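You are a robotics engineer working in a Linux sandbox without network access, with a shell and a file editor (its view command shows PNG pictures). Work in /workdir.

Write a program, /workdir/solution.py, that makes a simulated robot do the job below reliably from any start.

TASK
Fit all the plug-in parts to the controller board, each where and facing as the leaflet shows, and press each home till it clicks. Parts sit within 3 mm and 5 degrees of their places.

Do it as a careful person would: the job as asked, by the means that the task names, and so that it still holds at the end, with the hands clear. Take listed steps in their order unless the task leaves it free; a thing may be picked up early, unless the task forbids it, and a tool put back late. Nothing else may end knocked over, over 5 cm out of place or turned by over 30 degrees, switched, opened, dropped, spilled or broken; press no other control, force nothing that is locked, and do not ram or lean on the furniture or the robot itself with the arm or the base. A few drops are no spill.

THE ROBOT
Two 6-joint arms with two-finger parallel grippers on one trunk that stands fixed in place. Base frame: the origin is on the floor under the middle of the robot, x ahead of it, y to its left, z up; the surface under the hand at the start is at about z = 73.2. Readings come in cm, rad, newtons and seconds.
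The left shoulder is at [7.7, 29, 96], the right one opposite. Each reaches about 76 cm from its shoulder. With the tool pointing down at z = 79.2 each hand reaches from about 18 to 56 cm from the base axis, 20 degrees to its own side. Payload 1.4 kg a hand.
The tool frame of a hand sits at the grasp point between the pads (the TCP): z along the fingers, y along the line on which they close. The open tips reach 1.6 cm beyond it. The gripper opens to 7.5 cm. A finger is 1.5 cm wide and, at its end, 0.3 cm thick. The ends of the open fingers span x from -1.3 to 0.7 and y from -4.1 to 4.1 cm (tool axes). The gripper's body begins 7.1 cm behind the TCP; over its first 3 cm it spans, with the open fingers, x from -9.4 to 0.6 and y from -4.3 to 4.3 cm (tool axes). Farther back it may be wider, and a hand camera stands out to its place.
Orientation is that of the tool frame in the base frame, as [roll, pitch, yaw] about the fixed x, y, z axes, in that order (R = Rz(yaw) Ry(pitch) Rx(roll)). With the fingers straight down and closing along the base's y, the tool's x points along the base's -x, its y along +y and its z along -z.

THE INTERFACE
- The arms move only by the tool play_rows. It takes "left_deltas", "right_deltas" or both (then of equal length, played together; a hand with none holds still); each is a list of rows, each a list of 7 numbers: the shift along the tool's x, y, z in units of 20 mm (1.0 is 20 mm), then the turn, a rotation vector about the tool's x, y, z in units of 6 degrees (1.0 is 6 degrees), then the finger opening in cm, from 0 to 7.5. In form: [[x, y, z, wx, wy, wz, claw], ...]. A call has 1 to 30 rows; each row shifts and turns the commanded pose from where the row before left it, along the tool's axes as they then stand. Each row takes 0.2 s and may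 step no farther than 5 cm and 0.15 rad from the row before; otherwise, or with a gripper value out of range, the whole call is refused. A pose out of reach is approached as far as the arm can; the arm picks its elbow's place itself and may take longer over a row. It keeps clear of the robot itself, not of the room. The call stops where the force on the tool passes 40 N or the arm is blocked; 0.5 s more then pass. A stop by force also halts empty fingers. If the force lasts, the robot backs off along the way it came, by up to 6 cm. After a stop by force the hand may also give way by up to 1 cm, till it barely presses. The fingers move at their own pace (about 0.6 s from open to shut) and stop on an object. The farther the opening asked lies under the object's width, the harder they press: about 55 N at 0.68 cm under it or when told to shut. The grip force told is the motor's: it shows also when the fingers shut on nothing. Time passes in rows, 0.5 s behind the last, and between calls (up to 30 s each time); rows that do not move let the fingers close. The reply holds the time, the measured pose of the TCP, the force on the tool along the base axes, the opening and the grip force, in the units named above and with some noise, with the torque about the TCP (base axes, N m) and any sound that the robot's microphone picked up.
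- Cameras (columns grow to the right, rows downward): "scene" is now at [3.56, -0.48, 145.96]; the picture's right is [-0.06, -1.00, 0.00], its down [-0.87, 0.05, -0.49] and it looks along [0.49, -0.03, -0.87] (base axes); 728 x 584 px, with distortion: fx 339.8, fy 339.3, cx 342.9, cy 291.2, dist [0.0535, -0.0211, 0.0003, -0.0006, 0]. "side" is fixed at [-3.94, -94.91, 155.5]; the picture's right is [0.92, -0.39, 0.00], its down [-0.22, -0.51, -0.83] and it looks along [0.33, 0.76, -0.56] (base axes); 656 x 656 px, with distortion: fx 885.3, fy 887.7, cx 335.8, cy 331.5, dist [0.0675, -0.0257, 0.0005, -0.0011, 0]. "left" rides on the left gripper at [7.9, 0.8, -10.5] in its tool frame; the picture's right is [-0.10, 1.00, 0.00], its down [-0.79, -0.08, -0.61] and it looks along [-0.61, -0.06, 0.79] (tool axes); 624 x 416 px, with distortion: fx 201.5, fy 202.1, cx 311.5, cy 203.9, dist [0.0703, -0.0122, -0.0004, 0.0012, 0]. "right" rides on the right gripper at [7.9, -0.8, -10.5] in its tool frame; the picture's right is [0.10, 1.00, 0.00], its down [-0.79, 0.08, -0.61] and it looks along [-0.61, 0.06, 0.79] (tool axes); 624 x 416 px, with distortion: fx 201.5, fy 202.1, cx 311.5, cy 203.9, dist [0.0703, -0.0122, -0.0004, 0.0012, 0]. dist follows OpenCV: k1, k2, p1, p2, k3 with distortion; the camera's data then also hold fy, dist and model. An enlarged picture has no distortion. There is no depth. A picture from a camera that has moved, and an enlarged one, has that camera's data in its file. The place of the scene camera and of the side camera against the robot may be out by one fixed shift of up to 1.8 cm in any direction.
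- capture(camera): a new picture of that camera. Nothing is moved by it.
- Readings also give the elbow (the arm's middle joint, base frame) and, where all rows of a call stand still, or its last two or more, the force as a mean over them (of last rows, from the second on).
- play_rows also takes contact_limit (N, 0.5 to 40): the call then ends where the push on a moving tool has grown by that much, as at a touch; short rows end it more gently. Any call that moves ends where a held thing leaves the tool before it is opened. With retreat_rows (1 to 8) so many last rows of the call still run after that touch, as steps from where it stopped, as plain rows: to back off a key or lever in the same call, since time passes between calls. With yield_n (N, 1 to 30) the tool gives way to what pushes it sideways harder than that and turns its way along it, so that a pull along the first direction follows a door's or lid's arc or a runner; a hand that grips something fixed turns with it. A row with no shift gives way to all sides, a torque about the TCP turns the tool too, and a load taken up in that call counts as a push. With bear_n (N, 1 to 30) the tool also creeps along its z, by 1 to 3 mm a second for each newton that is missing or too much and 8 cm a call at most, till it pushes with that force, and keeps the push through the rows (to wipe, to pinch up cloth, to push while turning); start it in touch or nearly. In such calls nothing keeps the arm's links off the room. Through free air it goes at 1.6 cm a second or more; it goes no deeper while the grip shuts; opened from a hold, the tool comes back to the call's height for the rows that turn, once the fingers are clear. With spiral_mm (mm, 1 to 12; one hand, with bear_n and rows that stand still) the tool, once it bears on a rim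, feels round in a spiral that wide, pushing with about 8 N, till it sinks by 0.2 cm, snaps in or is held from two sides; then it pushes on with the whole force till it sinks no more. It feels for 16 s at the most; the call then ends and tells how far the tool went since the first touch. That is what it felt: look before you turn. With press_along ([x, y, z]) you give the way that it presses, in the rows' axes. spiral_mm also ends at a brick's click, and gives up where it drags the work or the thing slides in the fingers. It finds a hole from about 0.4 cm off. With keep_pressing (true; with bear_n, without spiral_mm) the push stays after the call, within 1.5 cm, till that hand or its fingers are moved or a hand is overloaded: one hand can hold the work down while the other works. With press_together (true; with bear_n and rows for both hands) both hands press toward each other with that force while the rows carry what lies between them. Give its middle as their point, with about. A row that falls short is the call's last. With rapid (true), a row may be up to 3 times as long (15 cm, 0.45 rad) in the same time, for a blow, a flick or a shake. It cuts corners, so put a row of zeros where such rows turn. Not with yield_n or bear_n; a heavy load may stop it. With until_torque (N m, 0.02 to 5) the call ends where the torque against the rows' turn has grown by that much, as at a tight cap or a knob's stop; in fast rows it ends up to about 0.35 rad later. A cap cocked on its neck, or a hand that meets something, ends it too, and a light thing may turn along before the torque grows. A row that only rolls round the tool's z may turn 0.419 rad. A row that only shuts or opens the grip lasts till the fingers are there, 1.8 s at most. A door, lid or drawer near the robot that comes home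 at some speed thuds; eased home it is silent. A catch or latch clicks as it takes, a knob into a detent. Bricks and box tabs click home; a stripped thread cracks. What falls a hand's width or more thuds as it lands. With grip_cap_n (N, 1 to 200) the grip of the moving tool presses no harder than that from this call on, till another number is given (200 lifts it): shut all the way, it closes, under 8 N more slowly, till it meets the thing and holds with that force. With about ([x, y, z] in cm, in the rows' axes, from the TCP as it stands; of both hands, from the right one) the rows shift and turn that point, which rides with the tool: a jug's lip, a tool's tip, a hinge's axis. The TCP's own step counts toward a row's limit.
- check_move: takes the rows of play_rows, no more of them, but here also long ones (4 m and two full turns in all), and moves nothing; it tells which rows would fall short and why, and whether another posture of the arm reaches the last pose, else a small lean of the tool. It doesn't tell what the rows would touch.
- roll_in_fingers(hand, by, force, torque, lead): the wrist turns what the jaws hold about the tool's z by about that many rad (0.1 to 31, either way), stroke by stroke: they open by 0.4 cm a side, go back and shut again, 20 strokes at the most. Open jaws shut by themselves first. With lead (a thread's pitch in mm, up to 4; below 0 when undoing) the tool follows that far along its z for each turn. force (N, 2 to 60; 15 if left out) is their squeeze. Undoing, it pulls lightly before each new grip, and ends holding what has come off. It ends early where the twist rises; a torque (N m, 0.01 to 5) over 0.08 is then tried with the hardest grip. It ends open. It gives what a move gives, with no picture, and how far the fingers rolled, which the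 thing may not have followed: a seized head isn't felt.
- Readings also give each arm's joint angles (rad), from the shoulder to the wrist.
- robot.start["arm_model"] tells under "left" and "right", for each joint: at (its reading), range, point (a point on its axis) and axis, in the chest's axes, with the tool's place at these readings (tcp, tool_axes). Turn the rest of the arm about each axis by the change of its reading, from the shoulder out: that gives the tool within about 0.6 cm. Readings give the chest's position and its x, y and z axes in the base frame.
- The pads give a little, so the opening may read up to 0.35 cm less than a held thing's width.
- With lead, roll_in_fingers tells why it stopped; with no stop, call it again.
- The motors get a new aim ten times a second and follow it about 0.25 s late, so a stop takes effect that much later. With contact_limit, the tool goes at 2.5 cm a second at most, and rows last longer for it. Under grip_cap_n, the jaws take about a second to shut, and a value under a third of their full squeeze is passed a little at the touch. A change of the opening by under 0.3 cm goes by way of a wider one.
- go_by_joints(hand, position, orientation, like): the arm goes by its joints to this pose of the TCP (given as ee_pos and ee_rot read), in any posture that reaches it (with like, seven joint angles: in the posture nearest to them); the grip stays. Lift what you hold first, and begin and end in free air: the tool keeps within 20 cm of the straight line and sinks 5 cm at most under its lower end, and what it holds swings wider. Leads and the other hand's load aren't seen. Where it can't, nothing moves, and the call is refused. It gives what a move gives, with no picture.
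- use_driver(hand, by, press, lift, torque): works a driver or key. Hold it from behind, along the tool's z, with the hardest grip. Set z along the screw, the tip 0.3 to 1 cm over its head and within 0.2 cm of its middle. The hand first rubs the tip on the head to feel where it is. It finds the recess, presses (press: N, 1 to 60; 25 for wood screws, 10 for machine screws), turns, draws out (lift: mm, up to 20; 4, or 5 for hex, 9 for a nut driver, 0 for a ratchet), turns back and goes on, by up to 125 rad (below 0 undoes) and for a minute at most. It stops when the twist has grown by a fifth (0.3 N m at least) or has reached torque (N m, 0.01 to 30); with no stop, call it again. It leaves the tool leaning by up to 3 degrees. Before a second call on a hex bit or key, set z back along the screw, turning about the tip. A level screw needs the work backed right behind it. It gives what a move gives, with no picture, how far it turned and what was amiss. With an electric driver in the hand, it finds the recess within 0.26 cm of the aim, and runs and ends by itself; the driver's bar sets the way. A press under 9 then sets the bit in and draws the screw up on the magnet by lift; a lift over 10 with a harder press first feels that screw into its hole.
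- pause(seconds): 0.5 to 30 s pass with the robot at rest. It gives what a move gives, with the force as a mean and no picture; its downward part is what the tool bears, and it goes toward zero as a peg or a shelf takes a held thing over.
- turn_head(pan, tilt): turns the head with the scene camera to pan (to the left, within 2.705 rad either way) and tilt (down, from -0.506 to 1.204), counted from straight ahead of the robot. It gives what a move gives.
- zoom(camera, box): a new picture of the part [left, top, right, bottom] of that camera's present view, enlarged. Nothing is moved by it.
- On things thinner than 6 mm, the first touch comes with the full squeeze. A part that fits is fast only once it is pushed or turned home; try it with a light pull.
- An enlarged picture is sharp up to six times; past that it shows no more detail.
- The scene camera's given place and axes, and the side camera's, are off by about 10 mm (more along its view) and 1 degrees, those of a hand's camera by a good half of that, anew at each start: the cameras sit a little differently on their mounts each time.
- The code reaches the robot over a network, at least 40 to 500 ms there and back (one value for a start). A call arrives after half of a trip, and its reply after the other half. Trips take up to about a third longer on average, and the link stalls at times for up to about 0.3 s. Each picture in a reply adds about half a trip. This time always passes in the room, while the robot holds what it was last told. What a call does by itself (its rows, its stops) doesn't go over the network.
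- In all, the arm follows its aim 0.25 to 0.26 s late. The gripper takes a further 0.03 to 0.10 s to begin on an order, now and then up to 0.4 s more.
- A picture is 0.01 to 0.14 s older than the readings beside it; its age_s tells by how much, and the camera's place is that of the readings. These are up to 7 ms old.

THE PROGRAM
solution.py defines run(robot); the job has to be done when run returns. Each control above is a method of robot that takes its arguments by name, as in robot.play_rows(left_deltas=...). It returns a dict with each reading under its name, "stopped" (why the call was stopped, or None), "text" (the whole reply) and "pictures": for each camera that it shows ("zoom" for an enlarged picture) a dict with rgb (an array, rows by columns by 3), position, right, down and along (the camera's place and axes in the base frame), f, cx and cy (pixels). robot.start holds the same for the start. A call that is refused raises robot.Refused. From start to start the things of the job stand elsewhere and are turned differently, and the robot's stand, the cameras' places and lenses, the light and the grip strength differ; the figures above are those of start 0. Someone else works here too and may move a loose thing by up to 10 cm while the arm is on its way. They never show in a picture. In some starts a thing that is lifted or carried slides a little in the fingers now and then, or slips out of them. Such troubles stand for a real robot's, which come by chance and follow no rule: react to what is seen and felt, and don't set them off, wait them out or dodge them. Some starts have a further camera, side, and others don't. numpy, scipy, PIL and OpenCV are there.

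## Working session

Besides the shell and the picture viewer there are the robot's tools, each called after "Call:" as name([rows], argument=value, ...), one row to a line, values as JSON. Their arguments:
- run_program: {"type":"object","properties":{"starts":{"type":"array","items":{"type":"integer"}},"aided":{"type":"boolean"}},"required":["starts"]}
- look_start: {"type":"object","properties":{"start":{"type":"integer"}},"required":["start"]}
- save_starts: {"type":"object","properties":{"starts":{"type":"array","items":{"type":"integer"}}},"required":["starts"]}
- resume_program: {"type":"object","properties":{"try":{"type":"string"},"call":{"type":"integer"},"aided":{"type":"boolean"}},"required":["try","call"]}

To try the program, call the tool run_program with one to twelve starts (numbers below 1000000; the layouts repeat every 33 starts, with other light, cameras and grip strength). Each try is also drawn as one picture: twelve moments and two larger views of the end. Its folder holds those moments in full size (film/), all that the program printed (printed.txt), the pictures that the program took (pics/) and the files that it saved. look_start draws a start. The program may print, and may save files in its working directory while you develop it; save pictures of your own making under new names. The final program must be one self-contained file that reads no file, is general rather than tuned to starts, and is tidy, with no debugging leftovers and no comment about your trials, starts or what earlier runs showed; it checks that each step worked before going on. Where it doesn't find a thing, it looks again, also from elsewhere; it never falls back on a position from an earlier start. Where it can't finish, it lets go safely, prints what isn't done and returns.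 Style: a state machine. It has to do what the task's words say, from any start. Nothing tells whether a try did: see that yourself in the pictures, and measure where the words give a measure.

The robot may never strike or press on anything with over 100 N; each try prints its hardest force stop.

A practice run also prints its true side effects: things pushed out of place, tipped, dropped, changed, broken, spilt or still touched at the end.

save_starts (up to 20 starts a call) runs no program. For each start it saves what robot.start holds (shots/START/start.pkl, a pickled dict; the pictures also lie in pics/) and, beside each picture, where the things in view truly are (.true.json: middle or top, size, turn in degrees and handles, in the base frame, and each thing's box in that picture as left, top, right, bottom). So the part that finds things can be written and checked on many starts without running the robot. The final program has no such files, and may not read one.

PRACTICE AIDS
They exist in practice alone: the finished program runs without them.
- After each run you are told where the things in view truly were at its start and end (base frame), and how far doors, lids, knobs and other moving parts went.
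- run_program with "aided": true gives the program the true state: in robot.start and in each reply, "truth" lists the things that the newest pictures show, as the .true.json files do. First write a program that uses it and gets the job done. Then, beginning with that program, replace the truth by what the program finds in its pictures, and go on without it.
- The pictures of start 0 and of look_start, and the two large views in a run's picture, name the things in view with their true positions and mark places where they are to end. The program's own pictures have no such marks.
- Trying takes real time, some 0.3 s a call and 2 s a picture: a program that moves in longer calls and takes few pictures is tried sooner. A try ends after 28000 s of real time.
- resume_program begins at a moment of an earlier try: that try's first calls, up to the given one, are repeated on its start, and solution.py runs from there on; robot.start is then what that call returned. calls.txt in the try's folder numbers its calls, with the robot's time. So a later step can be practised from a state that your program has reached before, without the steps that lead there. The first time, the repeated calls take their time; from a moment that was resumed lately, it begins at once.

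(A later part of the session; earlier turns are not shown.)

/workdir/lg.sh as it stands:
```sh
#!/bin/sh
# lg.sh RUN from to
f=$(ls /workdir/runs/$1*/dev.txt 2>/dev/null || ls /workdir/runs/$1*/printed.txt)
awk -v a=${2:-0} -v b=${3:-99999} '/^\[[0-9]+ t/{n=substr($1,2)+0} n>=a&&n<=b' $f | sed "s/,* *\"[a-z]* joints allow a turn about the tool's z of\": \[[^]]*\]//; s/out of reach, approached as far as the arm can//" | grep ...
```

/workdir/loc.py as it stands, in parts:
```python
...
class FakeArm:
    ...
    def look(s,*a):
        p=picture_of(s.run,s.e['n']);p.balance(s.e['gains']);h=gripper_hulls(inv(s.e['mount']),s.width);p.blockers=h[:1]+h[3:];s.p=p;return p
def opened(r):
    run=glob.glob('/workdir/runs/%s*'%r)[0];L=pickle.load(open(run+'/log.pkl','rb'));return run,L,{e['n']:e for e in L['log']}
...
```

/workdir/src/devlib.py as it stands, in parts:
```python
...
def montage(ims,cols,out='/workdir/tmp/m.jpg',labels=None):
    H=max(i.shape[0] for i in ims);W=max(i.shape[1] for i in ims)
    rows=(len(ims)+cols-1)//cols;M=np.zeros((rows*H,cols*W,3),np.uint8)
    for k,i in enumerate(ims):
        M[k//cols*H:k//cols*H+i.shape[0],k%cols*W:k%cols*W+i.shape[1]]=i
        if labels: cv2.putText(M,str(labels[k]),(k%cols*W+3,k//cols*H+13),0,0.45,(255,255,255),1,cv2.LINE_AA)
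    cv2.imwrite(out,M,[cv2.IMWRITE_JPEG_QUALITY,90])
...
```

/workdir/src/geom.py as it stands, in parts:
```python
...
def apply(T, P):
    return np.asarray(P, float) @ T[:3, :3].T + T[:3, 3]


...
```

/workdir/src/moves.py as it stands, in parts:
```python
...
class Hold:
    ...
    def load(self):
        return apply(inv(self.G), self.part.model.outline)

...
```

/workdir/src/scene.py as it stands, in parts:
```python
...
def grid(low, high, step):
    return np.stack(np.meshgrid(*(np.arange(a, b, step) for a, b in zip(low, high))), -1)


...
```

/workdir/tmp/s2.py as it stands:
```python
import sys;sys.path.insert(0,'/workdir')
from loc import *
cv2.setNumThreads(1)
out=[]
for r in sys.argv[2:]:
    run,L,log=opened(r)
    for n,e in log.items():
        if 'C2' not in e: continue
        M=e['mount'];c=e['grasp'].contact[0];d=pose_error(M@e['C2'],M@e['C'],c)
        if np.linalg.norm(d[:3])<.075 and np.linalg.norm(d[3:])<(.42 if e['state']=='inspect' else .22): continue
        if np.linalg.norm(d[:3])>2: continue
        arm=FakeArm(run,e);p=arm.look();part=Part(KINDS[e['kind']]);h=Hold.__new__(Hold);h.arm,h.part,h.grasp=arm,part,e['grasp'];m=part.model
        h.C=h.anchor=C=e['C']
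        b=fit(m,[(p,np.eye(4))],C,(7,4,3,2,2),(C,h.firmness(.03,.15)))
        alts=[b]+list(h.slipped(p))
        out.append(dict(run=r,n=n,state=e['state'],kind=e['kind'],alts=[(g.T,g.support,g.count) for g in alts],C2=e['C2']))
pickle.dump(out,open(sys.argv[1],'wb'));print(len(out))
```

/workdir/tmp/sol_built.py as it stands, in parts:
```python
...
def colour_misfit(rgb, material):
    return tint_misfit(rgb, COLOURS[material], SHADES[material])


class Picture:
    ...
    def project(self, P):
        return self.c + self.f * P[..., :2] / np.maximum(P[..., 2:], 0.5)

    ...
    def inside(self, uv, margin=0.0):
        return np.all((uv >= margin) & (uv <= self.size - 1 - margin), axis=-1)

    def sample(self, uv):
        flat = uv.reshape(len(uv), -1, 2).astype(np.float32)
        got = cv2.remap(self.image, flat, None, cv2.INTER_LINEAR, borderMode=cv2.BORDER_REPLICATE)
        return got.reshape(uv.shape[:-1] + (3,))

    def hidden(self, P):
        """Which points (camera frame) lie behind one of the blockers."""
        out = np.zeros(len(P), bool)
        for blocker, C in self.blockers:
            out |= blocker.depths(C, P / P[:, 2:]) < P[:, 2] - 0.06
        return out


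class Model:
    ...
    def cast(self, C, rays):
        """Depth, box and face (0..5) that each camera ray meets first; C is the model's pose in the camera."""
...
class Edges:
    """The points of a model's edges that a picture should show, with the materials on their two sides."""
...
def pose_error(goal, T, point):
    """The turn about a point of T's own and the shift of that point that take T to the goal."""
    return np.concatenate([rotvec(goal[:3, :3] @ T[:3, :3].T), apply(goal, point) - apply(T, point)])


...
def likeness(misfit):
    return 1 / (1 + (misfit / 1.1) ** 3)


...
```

```bash
cd /workdir && (python tmp/s2.py tmp/sb.pkl 035_start42 035_start44 035_start47 & python tmp/s2.py tmp/sc.pkl $(ls runs | grep '^03[123]'); wait); cat > tmp/s3.py <<'E'
import sys;sys.path.insert(0,'/workdir')
from loc import *
def lead(picture, model, C, other):
    corners = picture.project(np.vstack([apply(C, model.outline), apply(other, model.outline)]))
    cell=model.radius/35
    uv = grid(corners.min(0), corners.max(0), cell * picture.f / C[2, 3])
    rays, rgb = picture.rays(uv).reshape(-1, 3), picture.sample(uv).reshape(-1, 3)
    depths, boxes, _ = np.stack([model.cast(C, rays), model.cast(other, rays)], 1)
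    materials = np.where(boxes>=0,model.material[boxes.astype(int)],-1)
    k = np.flatnonzero((boxes>=0).any(0)&picture.inside(uv).ravel())
    far=np.where(np.isfinite(depths),depths,0).max(0)
    k = k[~picture.hidden(rays[k] * far[k, None])]
    like=np.where(materials[:,k]>=0,likeness(colour_misfit(rgb[k], materials[:, k])),0.45)
    return like.mean(1)@(1,-1)
D=sum((pickle.load(open('/workdir/tmp/s%s.pkl'%x,'rb')) for x in 'abc'),[]);ims=[];names=[];cache={}
for i,d in enumerate(D):
    if d['run'] not in cache: cache={d['run']:opened(d['run'])}
    run,L,log=cache[d['run']];e=log[d['n']];p=FakeArm(run,e).look();m=KINDS[d['kind']].model
    stay=d['alts'][0];alts=[a for a in d['alts'][1:] if a[2]>.5*stay[2]] or [stay];b=max(alts,key=lambda a:a[1]);M=e['mount'];x=pose_error(M@b[0],M@stay[0],e['grasp'].contact[0])
    if np.linalg.norm(x[:3])<.06 and np.linalg.norm(x[3:])<.2: continue
    print(i,d['run'][-2:],d['n'],d['state'][:4],d['kind'][:12],'%.2f/%d > %.2f/%d'%(stay[1],stay[2],b[1],b[2]),np.degrees(x[:3]).round().astype(int),x[3:].round(1),'area %+.3f'%lead(p,m,b[0],stay[0]))
    uv=p.project(apply(b[0],m.outline));c=(uv.min(0)+uv.max(0))/2;h=np.ptp(uv,axis=0).max()*0.62
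    lo=np.clip(c-h,0,p.size-60).astype(int);hi=np.clip(c+h,lo+60,p.size).astype(int);s=250/max(hi-lo)
    crop=p.rgb[lo[1]:hi[1],lo[0]:hi[0],::-1].astype(float);crop=(255*(crop/255)**.65).astype(np.uint8)
    im=cv2.resize(crop,None,fx=s,fy=s,interpolation=cv2.INTER_CUBIC)
    for k,C in enumerate((stay[0],b[0])):
        E=Edges(m,p,C,4)
        for q in (p.project(apply(C,E.P))-lo+.5)*s-.5: cv2.circle(im,(int(q[0]*16),int(q[1]*16)),8,[(0,255,255),(255,0,255)][k],-1,cv2.LINE_AA,4)
    ims.append(im);names.append(str(i))
montage(ims,7,'/workdir/tmp/m.jpg',names)
E
python tmp/s3.py
```

```text
18
16
0 33 954 meet grey plug 0.72/125 > 0.76/130 [ 0 -3  0] [-0.1  0.   0.2] area -0.005
1 33 1006 insp red fuse 0.36/125 > 0.92/124 [ 0  2 -5] [-0.1  0.   0.1] area +0.035
2 33 1145 set_ green fuse 0.57/53 > 0.71/51 [  0 -11   0] [-0. -0. -0.] area -0.011
3 34 100 set_ blue driver 0.40/394 > 0.78/440 [ 0 -9 -1] [0.2 0.1 0.1] area +0.113
4 34 274 insp relay 0.55/140 > 0.71/144 [0 0 0] [-0.3 -0.   0.3] area +0.010
5 34 573 insp grey plug 0.59/118 > 0.74/107 [ 0 -7  0] [-0.1  0.   0.2] area -0.028
6 34 647 set_ red fuse 0.50/59 > 0.65/41 [ 1  0 10] [ 0.1 -0.2 -0.1] area +0.011
7 34 650 meet red fuse 0.53/37 > 0.75/59 [ 0 23  0] [0.1 0.  0.1] area +0.106
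8 35 65 set_ blue driver 0.50/380 > 0.80/365 [0 4 0] [ 0.  -0.1 -0.1] area +0.123
9 35 291 insp relay 0.25/97 > 0.85/100 [1 1 0] [-0.6 -0.  -0.1] area +0.182
10 35 622 insp red fuse 0.56/153 > 0.78/98 [  0 -35   0] [-0.1  0.   0.2] area -0.014
11 35 782 insp red fuse 0.03/137 > 0.16/131 [ 2 -3 11] [-0.5 -0.3 -0.4] area +0.041
12 38 569 set_ red fuse 0.55/62 > 0.64/41 [ 1  0 10] [ 0.  -0.1 -0.1] area +0.021
13 41 270 alig processor 0.16/234 > 0.22/258 [ 0  2 -4] [ 0.6 -0.2  0.5] area +0.032
14 41 494 insp green plug 0.37/125 > 0.76/116 [0 0 0] [-0.2  0.   0.5] area +0.055
15 41 798 insp green fuse 0.74/43 > 0.83/35 [0 3 0] [-0.2  0.   0.4] area +0.003
16 42 157 insp blue driver 0.32/381 > 0.65/202 [  0 -16   0] [ 0.3 -0.   0.2] area +0.060
17 42 447 alig processor 0.40/155 > 0.44/155 [ 0 -2  0] [-0.2  0.   0.3] area -0.008
18 42 583 insp relay 0.58/111 > 0.63/106 [-1  0 -4] [ 0.   0.1 -0. ] area -0.003
19 42 1091 insp card 0.67/203 > 0.89/195 [-1 -8  0] [ 0.  -0.  -0.1] area +0.030
20 42 1218 insp grey plug 0.54/117 > 0.60/93 [ 0 25  0] [-0.4 -0.   0.1] area -0.031
21 42 1293 insp red fuse 0.40/161 > 0.65/170 [5 3 0] [-0.1  0.   0.1] area +0.009
22 42 1315 insp red fuse 0.29/136 > 0.83/128 [0 0 0] [-0.4 -0.   0.3] area +0.122
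23 42 1371 insp green fuse 0.68/112 > 0.79/109 [0 0 0] [-0.2 -0.   0.3] area +0.003
24 42 1408 insp green fuse 0.66/83 > 0.71/75 [ 0 -2  0] [-0.2  0.   0.3] area +0.001
25 44 70 insp bridge 0.45/255 > 0.86/264 [-2 -2  0] [-0.4  0.1  0.5] area +0.023
26 44 556 insp green plug 0.27/138 > 0.71/161 [11  0 -1] [-0.2 -0.   0.2] area +0.079
27 44 569 insp green plug 0.61/117 > 0.65/120 [ 0 -1  4] [ 0.  -0.1 -0. ] area +0.004
28 47 41 insp bridge 0.44/299 > 0.67/298 [ 1 -9 -1] [-0.2 -0.   0.3] area +0.021
29 47 43 meet bridge 0.37/285 > 0.65/274 [  2 -11  -1] [0.  0.  0.1] area +0.025
31 47 567 insp green plug 0.75/139 > 0.86/141 [0 2 0] [-0.2  0.   0.3] area -0.002
32 47 689 insp red fuse 0.63/55 > 0.74/37 [0 0 0] [-0.2 -0.   0.4] area +0.005
33 47 828 set_ green fuse 0.71/56 > 0.77/53 [ 0 -1  4] [ 0.  -0.1 -0. ] area -0.014
34 27 187 insp green fuse 0.35/125 > 0.88/122 [ 1 -1 -6] [ 0.  -0.   0.1] area +0.033
35 27 264 insp bridge 0.30/359 > 0.85/333 [-1  0 -5] [-0.1 -0.   0.1] area +0.056
36 37 552 insp relay 0.57/159 > 0.71/168 [  0 -12   0] [ 0.1 -0.  -0.2] area +0.002
37 37 566 insp relay 0.35/121 > 0.56/139 [5 0 0] [-0.1 -0.   0.2] area +0.007
38 37 785 insp red fuse 0.66/61 > 0.75/45 [ 0 -5  0] [ 0.  0. -0.] area -0.005
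39 37 952 insp green fuse 0.73/57 > 0.78/45 [ 0 -1 -5] [ 0.   0.1 -0. ] area +0.003
40 42 100 insp blue driver 0.37/409 > 0.55/267 [ 0 -2  0] [-0.2  0.   0.5] area +0.017
41 42 925 insp red fuse 0.35/159 > 0.64/164 [0 5 0] [0.1 0.  0.1] area +0.122
42 42 1340 insp red fuse 0.30/136 > 0.84/126 [ 0  0 -1] [-0.4 -0.   0.3] area +0.135
44 46 377 insp orange plug 0.32/107 > 0.40/110 [0 2 0] [-0.2  0.1  0.4] area +0.017
45 46 550 insp grey plug 0.63/54 > 0.67/56 [0 6 0] [-0.1  0.  -0. ] area -0.010
46 46 575 pres grey plug 0.21/79 > 0.52/57 [ 0 34  0] [0.3 0.  0.3] area +0.006
47 46 581 set_ grey plug 0.39/82 > 0.49/77 [  0 -37   0] [-0.7  0.  -0.5] area -0.075
48 46 714 insp grey plug 0.70/54 > 0.87/51 [ 0 -3  0] [-0.3  0.   0.4] area -0.008
49 46 832 insp green fuse 0.46/121 > 0.86/129 [ 0 -1 -4] [-0.1 -0.1  0.1] area +0.022
```

View /workdir/tmp/m.jpg

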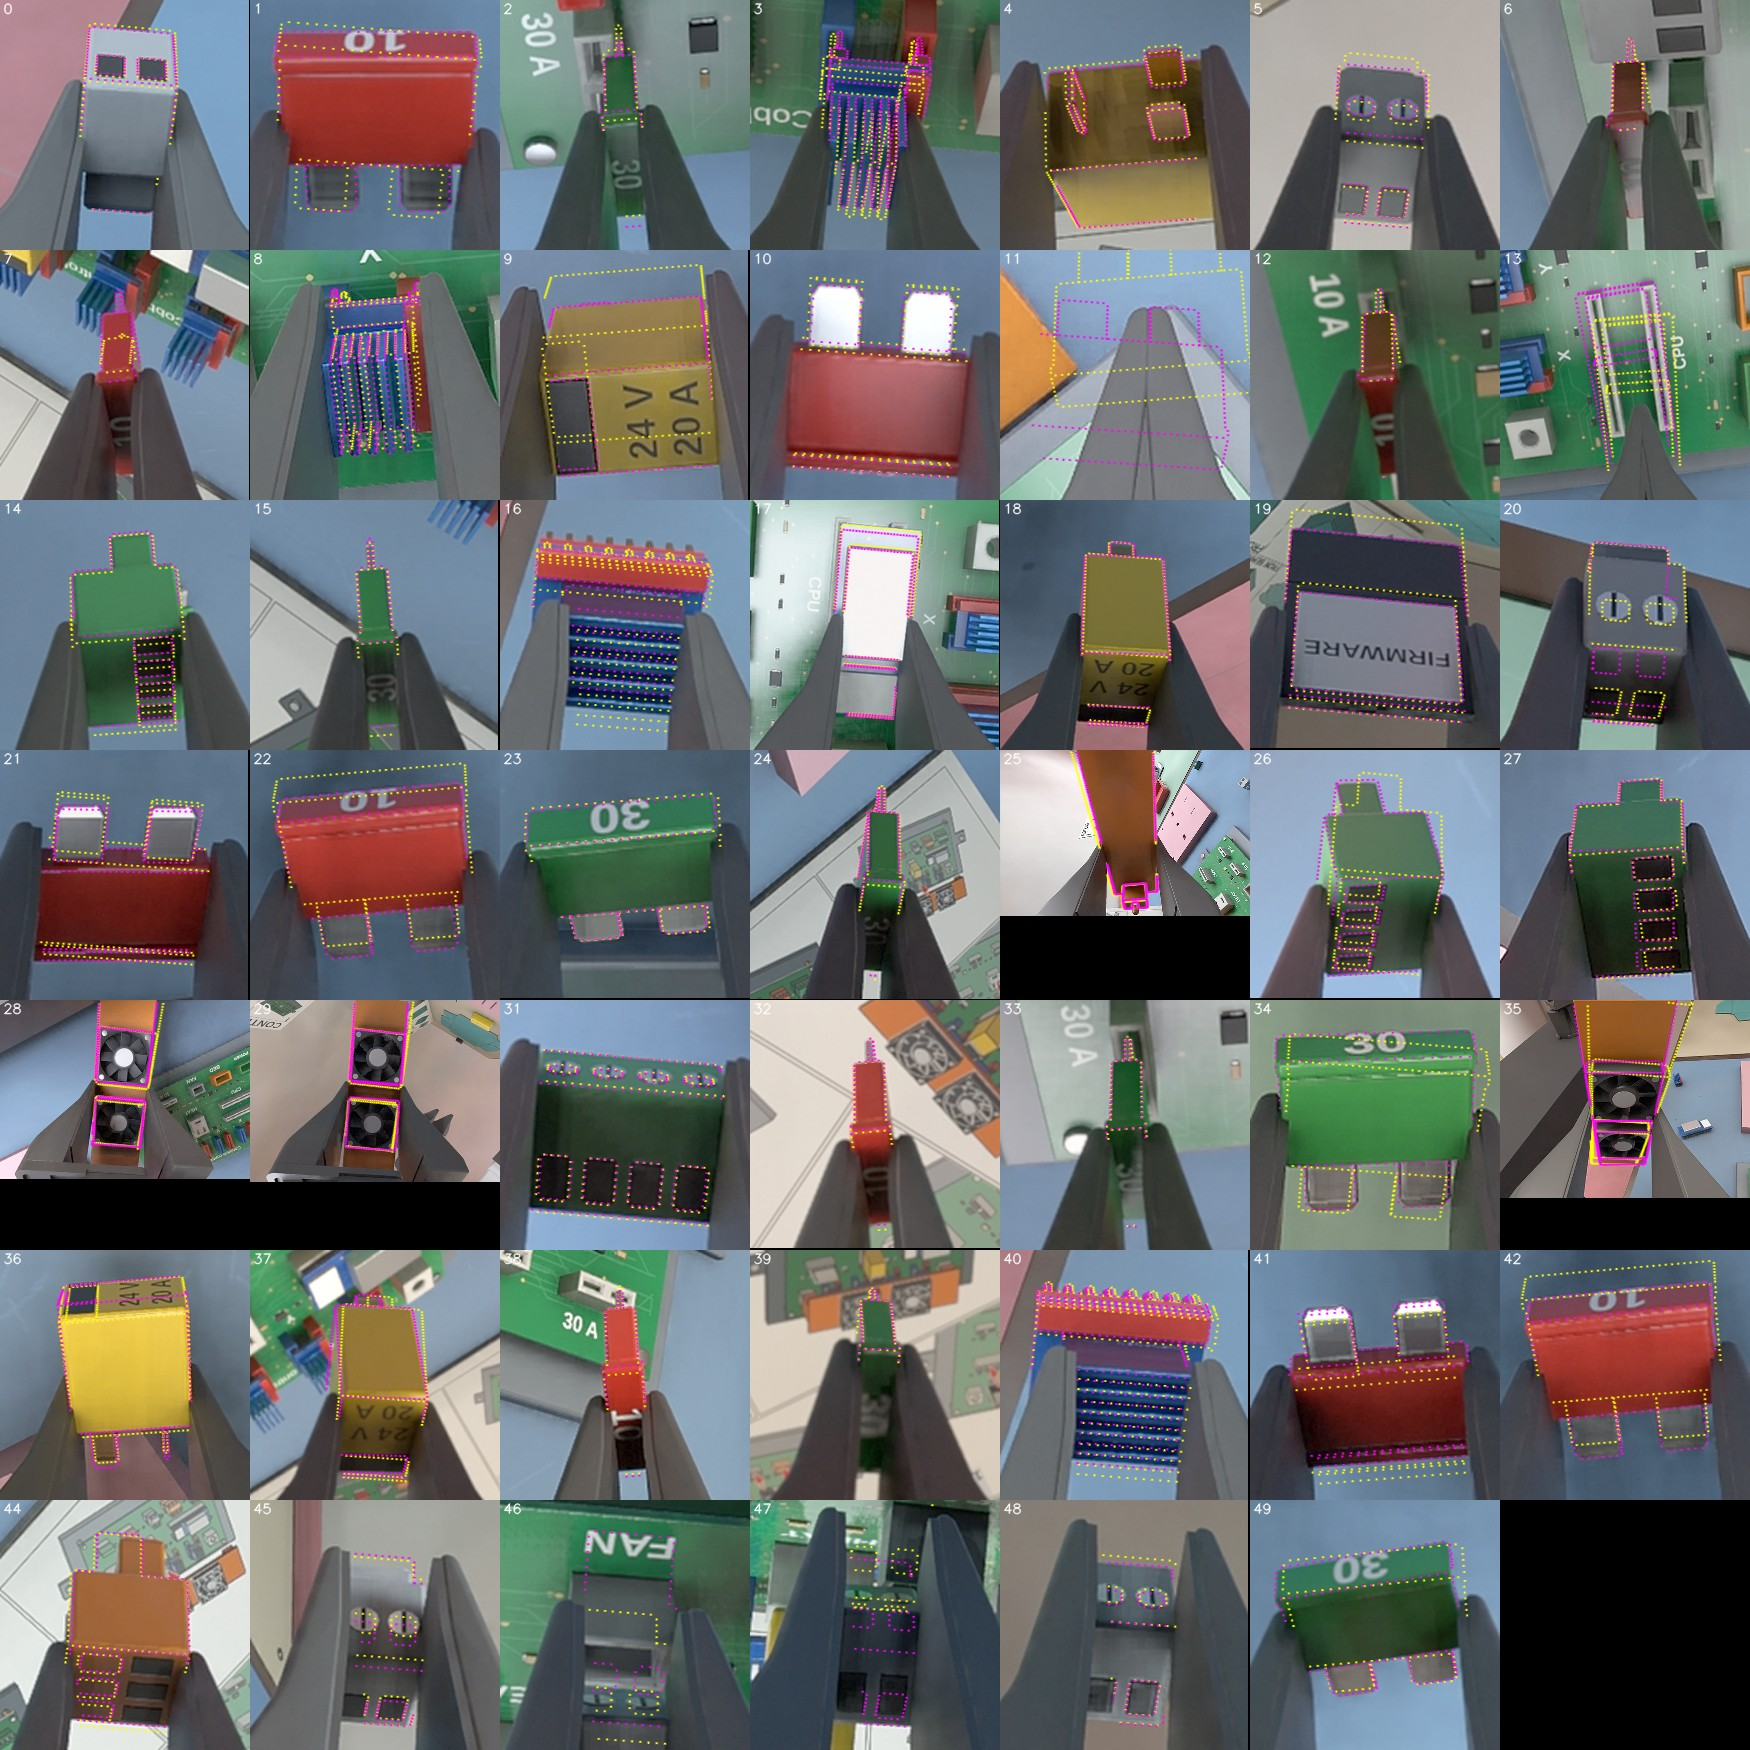

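```bash
cd /workdir && ./lg.sh 035_start44 1085 1102 | sed 's/  */ /g' | cut -c1-260 | tail -14; python - <<'E'
import sys;sys.path.insert(0,'/workdir')
from loc import *
run,L,log=opened('035_start44')
for t in L['trace']:
    if 1086<t['n']<1104: print(t['n'],t['hand'][0],t['state'],t['q'].round(2),(t['aim']*1000).round().astype(int),t['F'],t['tool'][:3,3].round(1))
E
```

```text
[1087 t2164 r2864] take bridge
 #1088 passed 0.75 [1. 0.1 0.5] [-0.14 -0.21 0.38]
 reach 1 calls [-0.08 -0.15 -0.21]
 #1090 passed 0.82 [-0.1 0.3 0.2] [-0. -0.06 0.07]
 reach 1 calls [-0.06 -0.19 -0.25]
[1092 t2171 r2876] hand_over bridge
[1096 t2182 r2890] inspect bridge
 #1097 hold 0.85 w3.88 [-0.5 0. -0.2] [-0.12 -0.01 0.11]
[1097 t2182 r2891] decide bridge
 next 1.8 r y-15+ tip[0.75, 0.02, 3.58] fit
[1097 t2182 r2891] align bridge
TROUBLE the hand doesn't get over the socket
[1099 t2190 r2903] recover bridge
1087 r meet [ 0.21  0.87  1.82  1.08 -1.19  1.27] [ 20   7  38 -46 -30  46] [-1. -0.  2.] [33.4 -6.9 86.7]
1089 r take [ 0.3   0.82  1.95  0.78 -1.26  1.53] [ 19 -46  43 -82 -28  55] [ 4. -2. -4.] [31.8 -4.  86. ]
1091 r take [ 0.34  0.78  2.02  0.59 -1.27  1.69] [ 20 -42  35 -74 -24  50] [ 4. -2. -3.] [31.3 -2.8 85.7]
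1092 r take [ 0.34  0.78  2.02  0.59 -1.27  1.69] [ 19 -41  35 -72 -24  49] [ 2. -1. -0.] [31.2 -2.8 85.7]
1093 l hand_over [ 0.54  0.42  2.69 -1.31 -0.77  0.2 ] [  3   0  10 -10 -11 -14] [0. 0. 2.] [31.1  0.6 87.3]
1094 l hand_over [ 0.5   0.4   2.73 -1.32 -0.81  0.19] [ -9 -43  16  29 -27 -22] [ 2. -1. -4.] [30.9  2.  87.3]
1095 l hand_over [ 0.42  0.33  2.81 -1.31 -0.89  0.16] [-14 -37   9  41 -31 -22] [ 1. -2. -3.] [30.1  4.7 87.7]
1096 l hand_over [-0.81 -0.12  1.77  1.22 -0.01 -0.  ] [ -3  -5 -40  47  28 -17] [-0. -0. -2.] [ 23.9  48.5 102. ]
1098 r align [ 0.56  1.21  0.59  1.25 -0.22 -0.97] [ 16 -44  87 -85  23  -8] [5. 2. 1.] [49.7 -2.5 81.2]
1099 r align [ 0.56  1.21  0.59  1.24 -0.22 -0.97] [ 16 -44  84 -76  23  -7] [7. 3. 3.] [49.8 -2.4 81.1]
1100 r recover [ 0.56  1.27  0.38  1.36 -0.21 -0.97] [  8 -11  54  21  10  -5] [-4. -2. -1.] [51.  -1.9 83.5]
1101 r recover [ 0.76  0.38  2.09  0.4  -0.29 -0.77] [ 20  17  15 -34 -14  26] [-0.  0.  1.] [30.4 -4.4 80.9]
1102 r recover [ 0.76  0.43  2.1   0.35 -0.28 -0.76] [ 18  29  24 -70  21  10] [-0. -0.  5.] [30.3 -4.6 79.1]
1103 r recover [ 0.76  0.44  2.1   0.32 -0.29 -0.76] [ 19  17  26 -38  23  12] [ 0. -0.  3.] [30.7 -4.2 78.9]
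```

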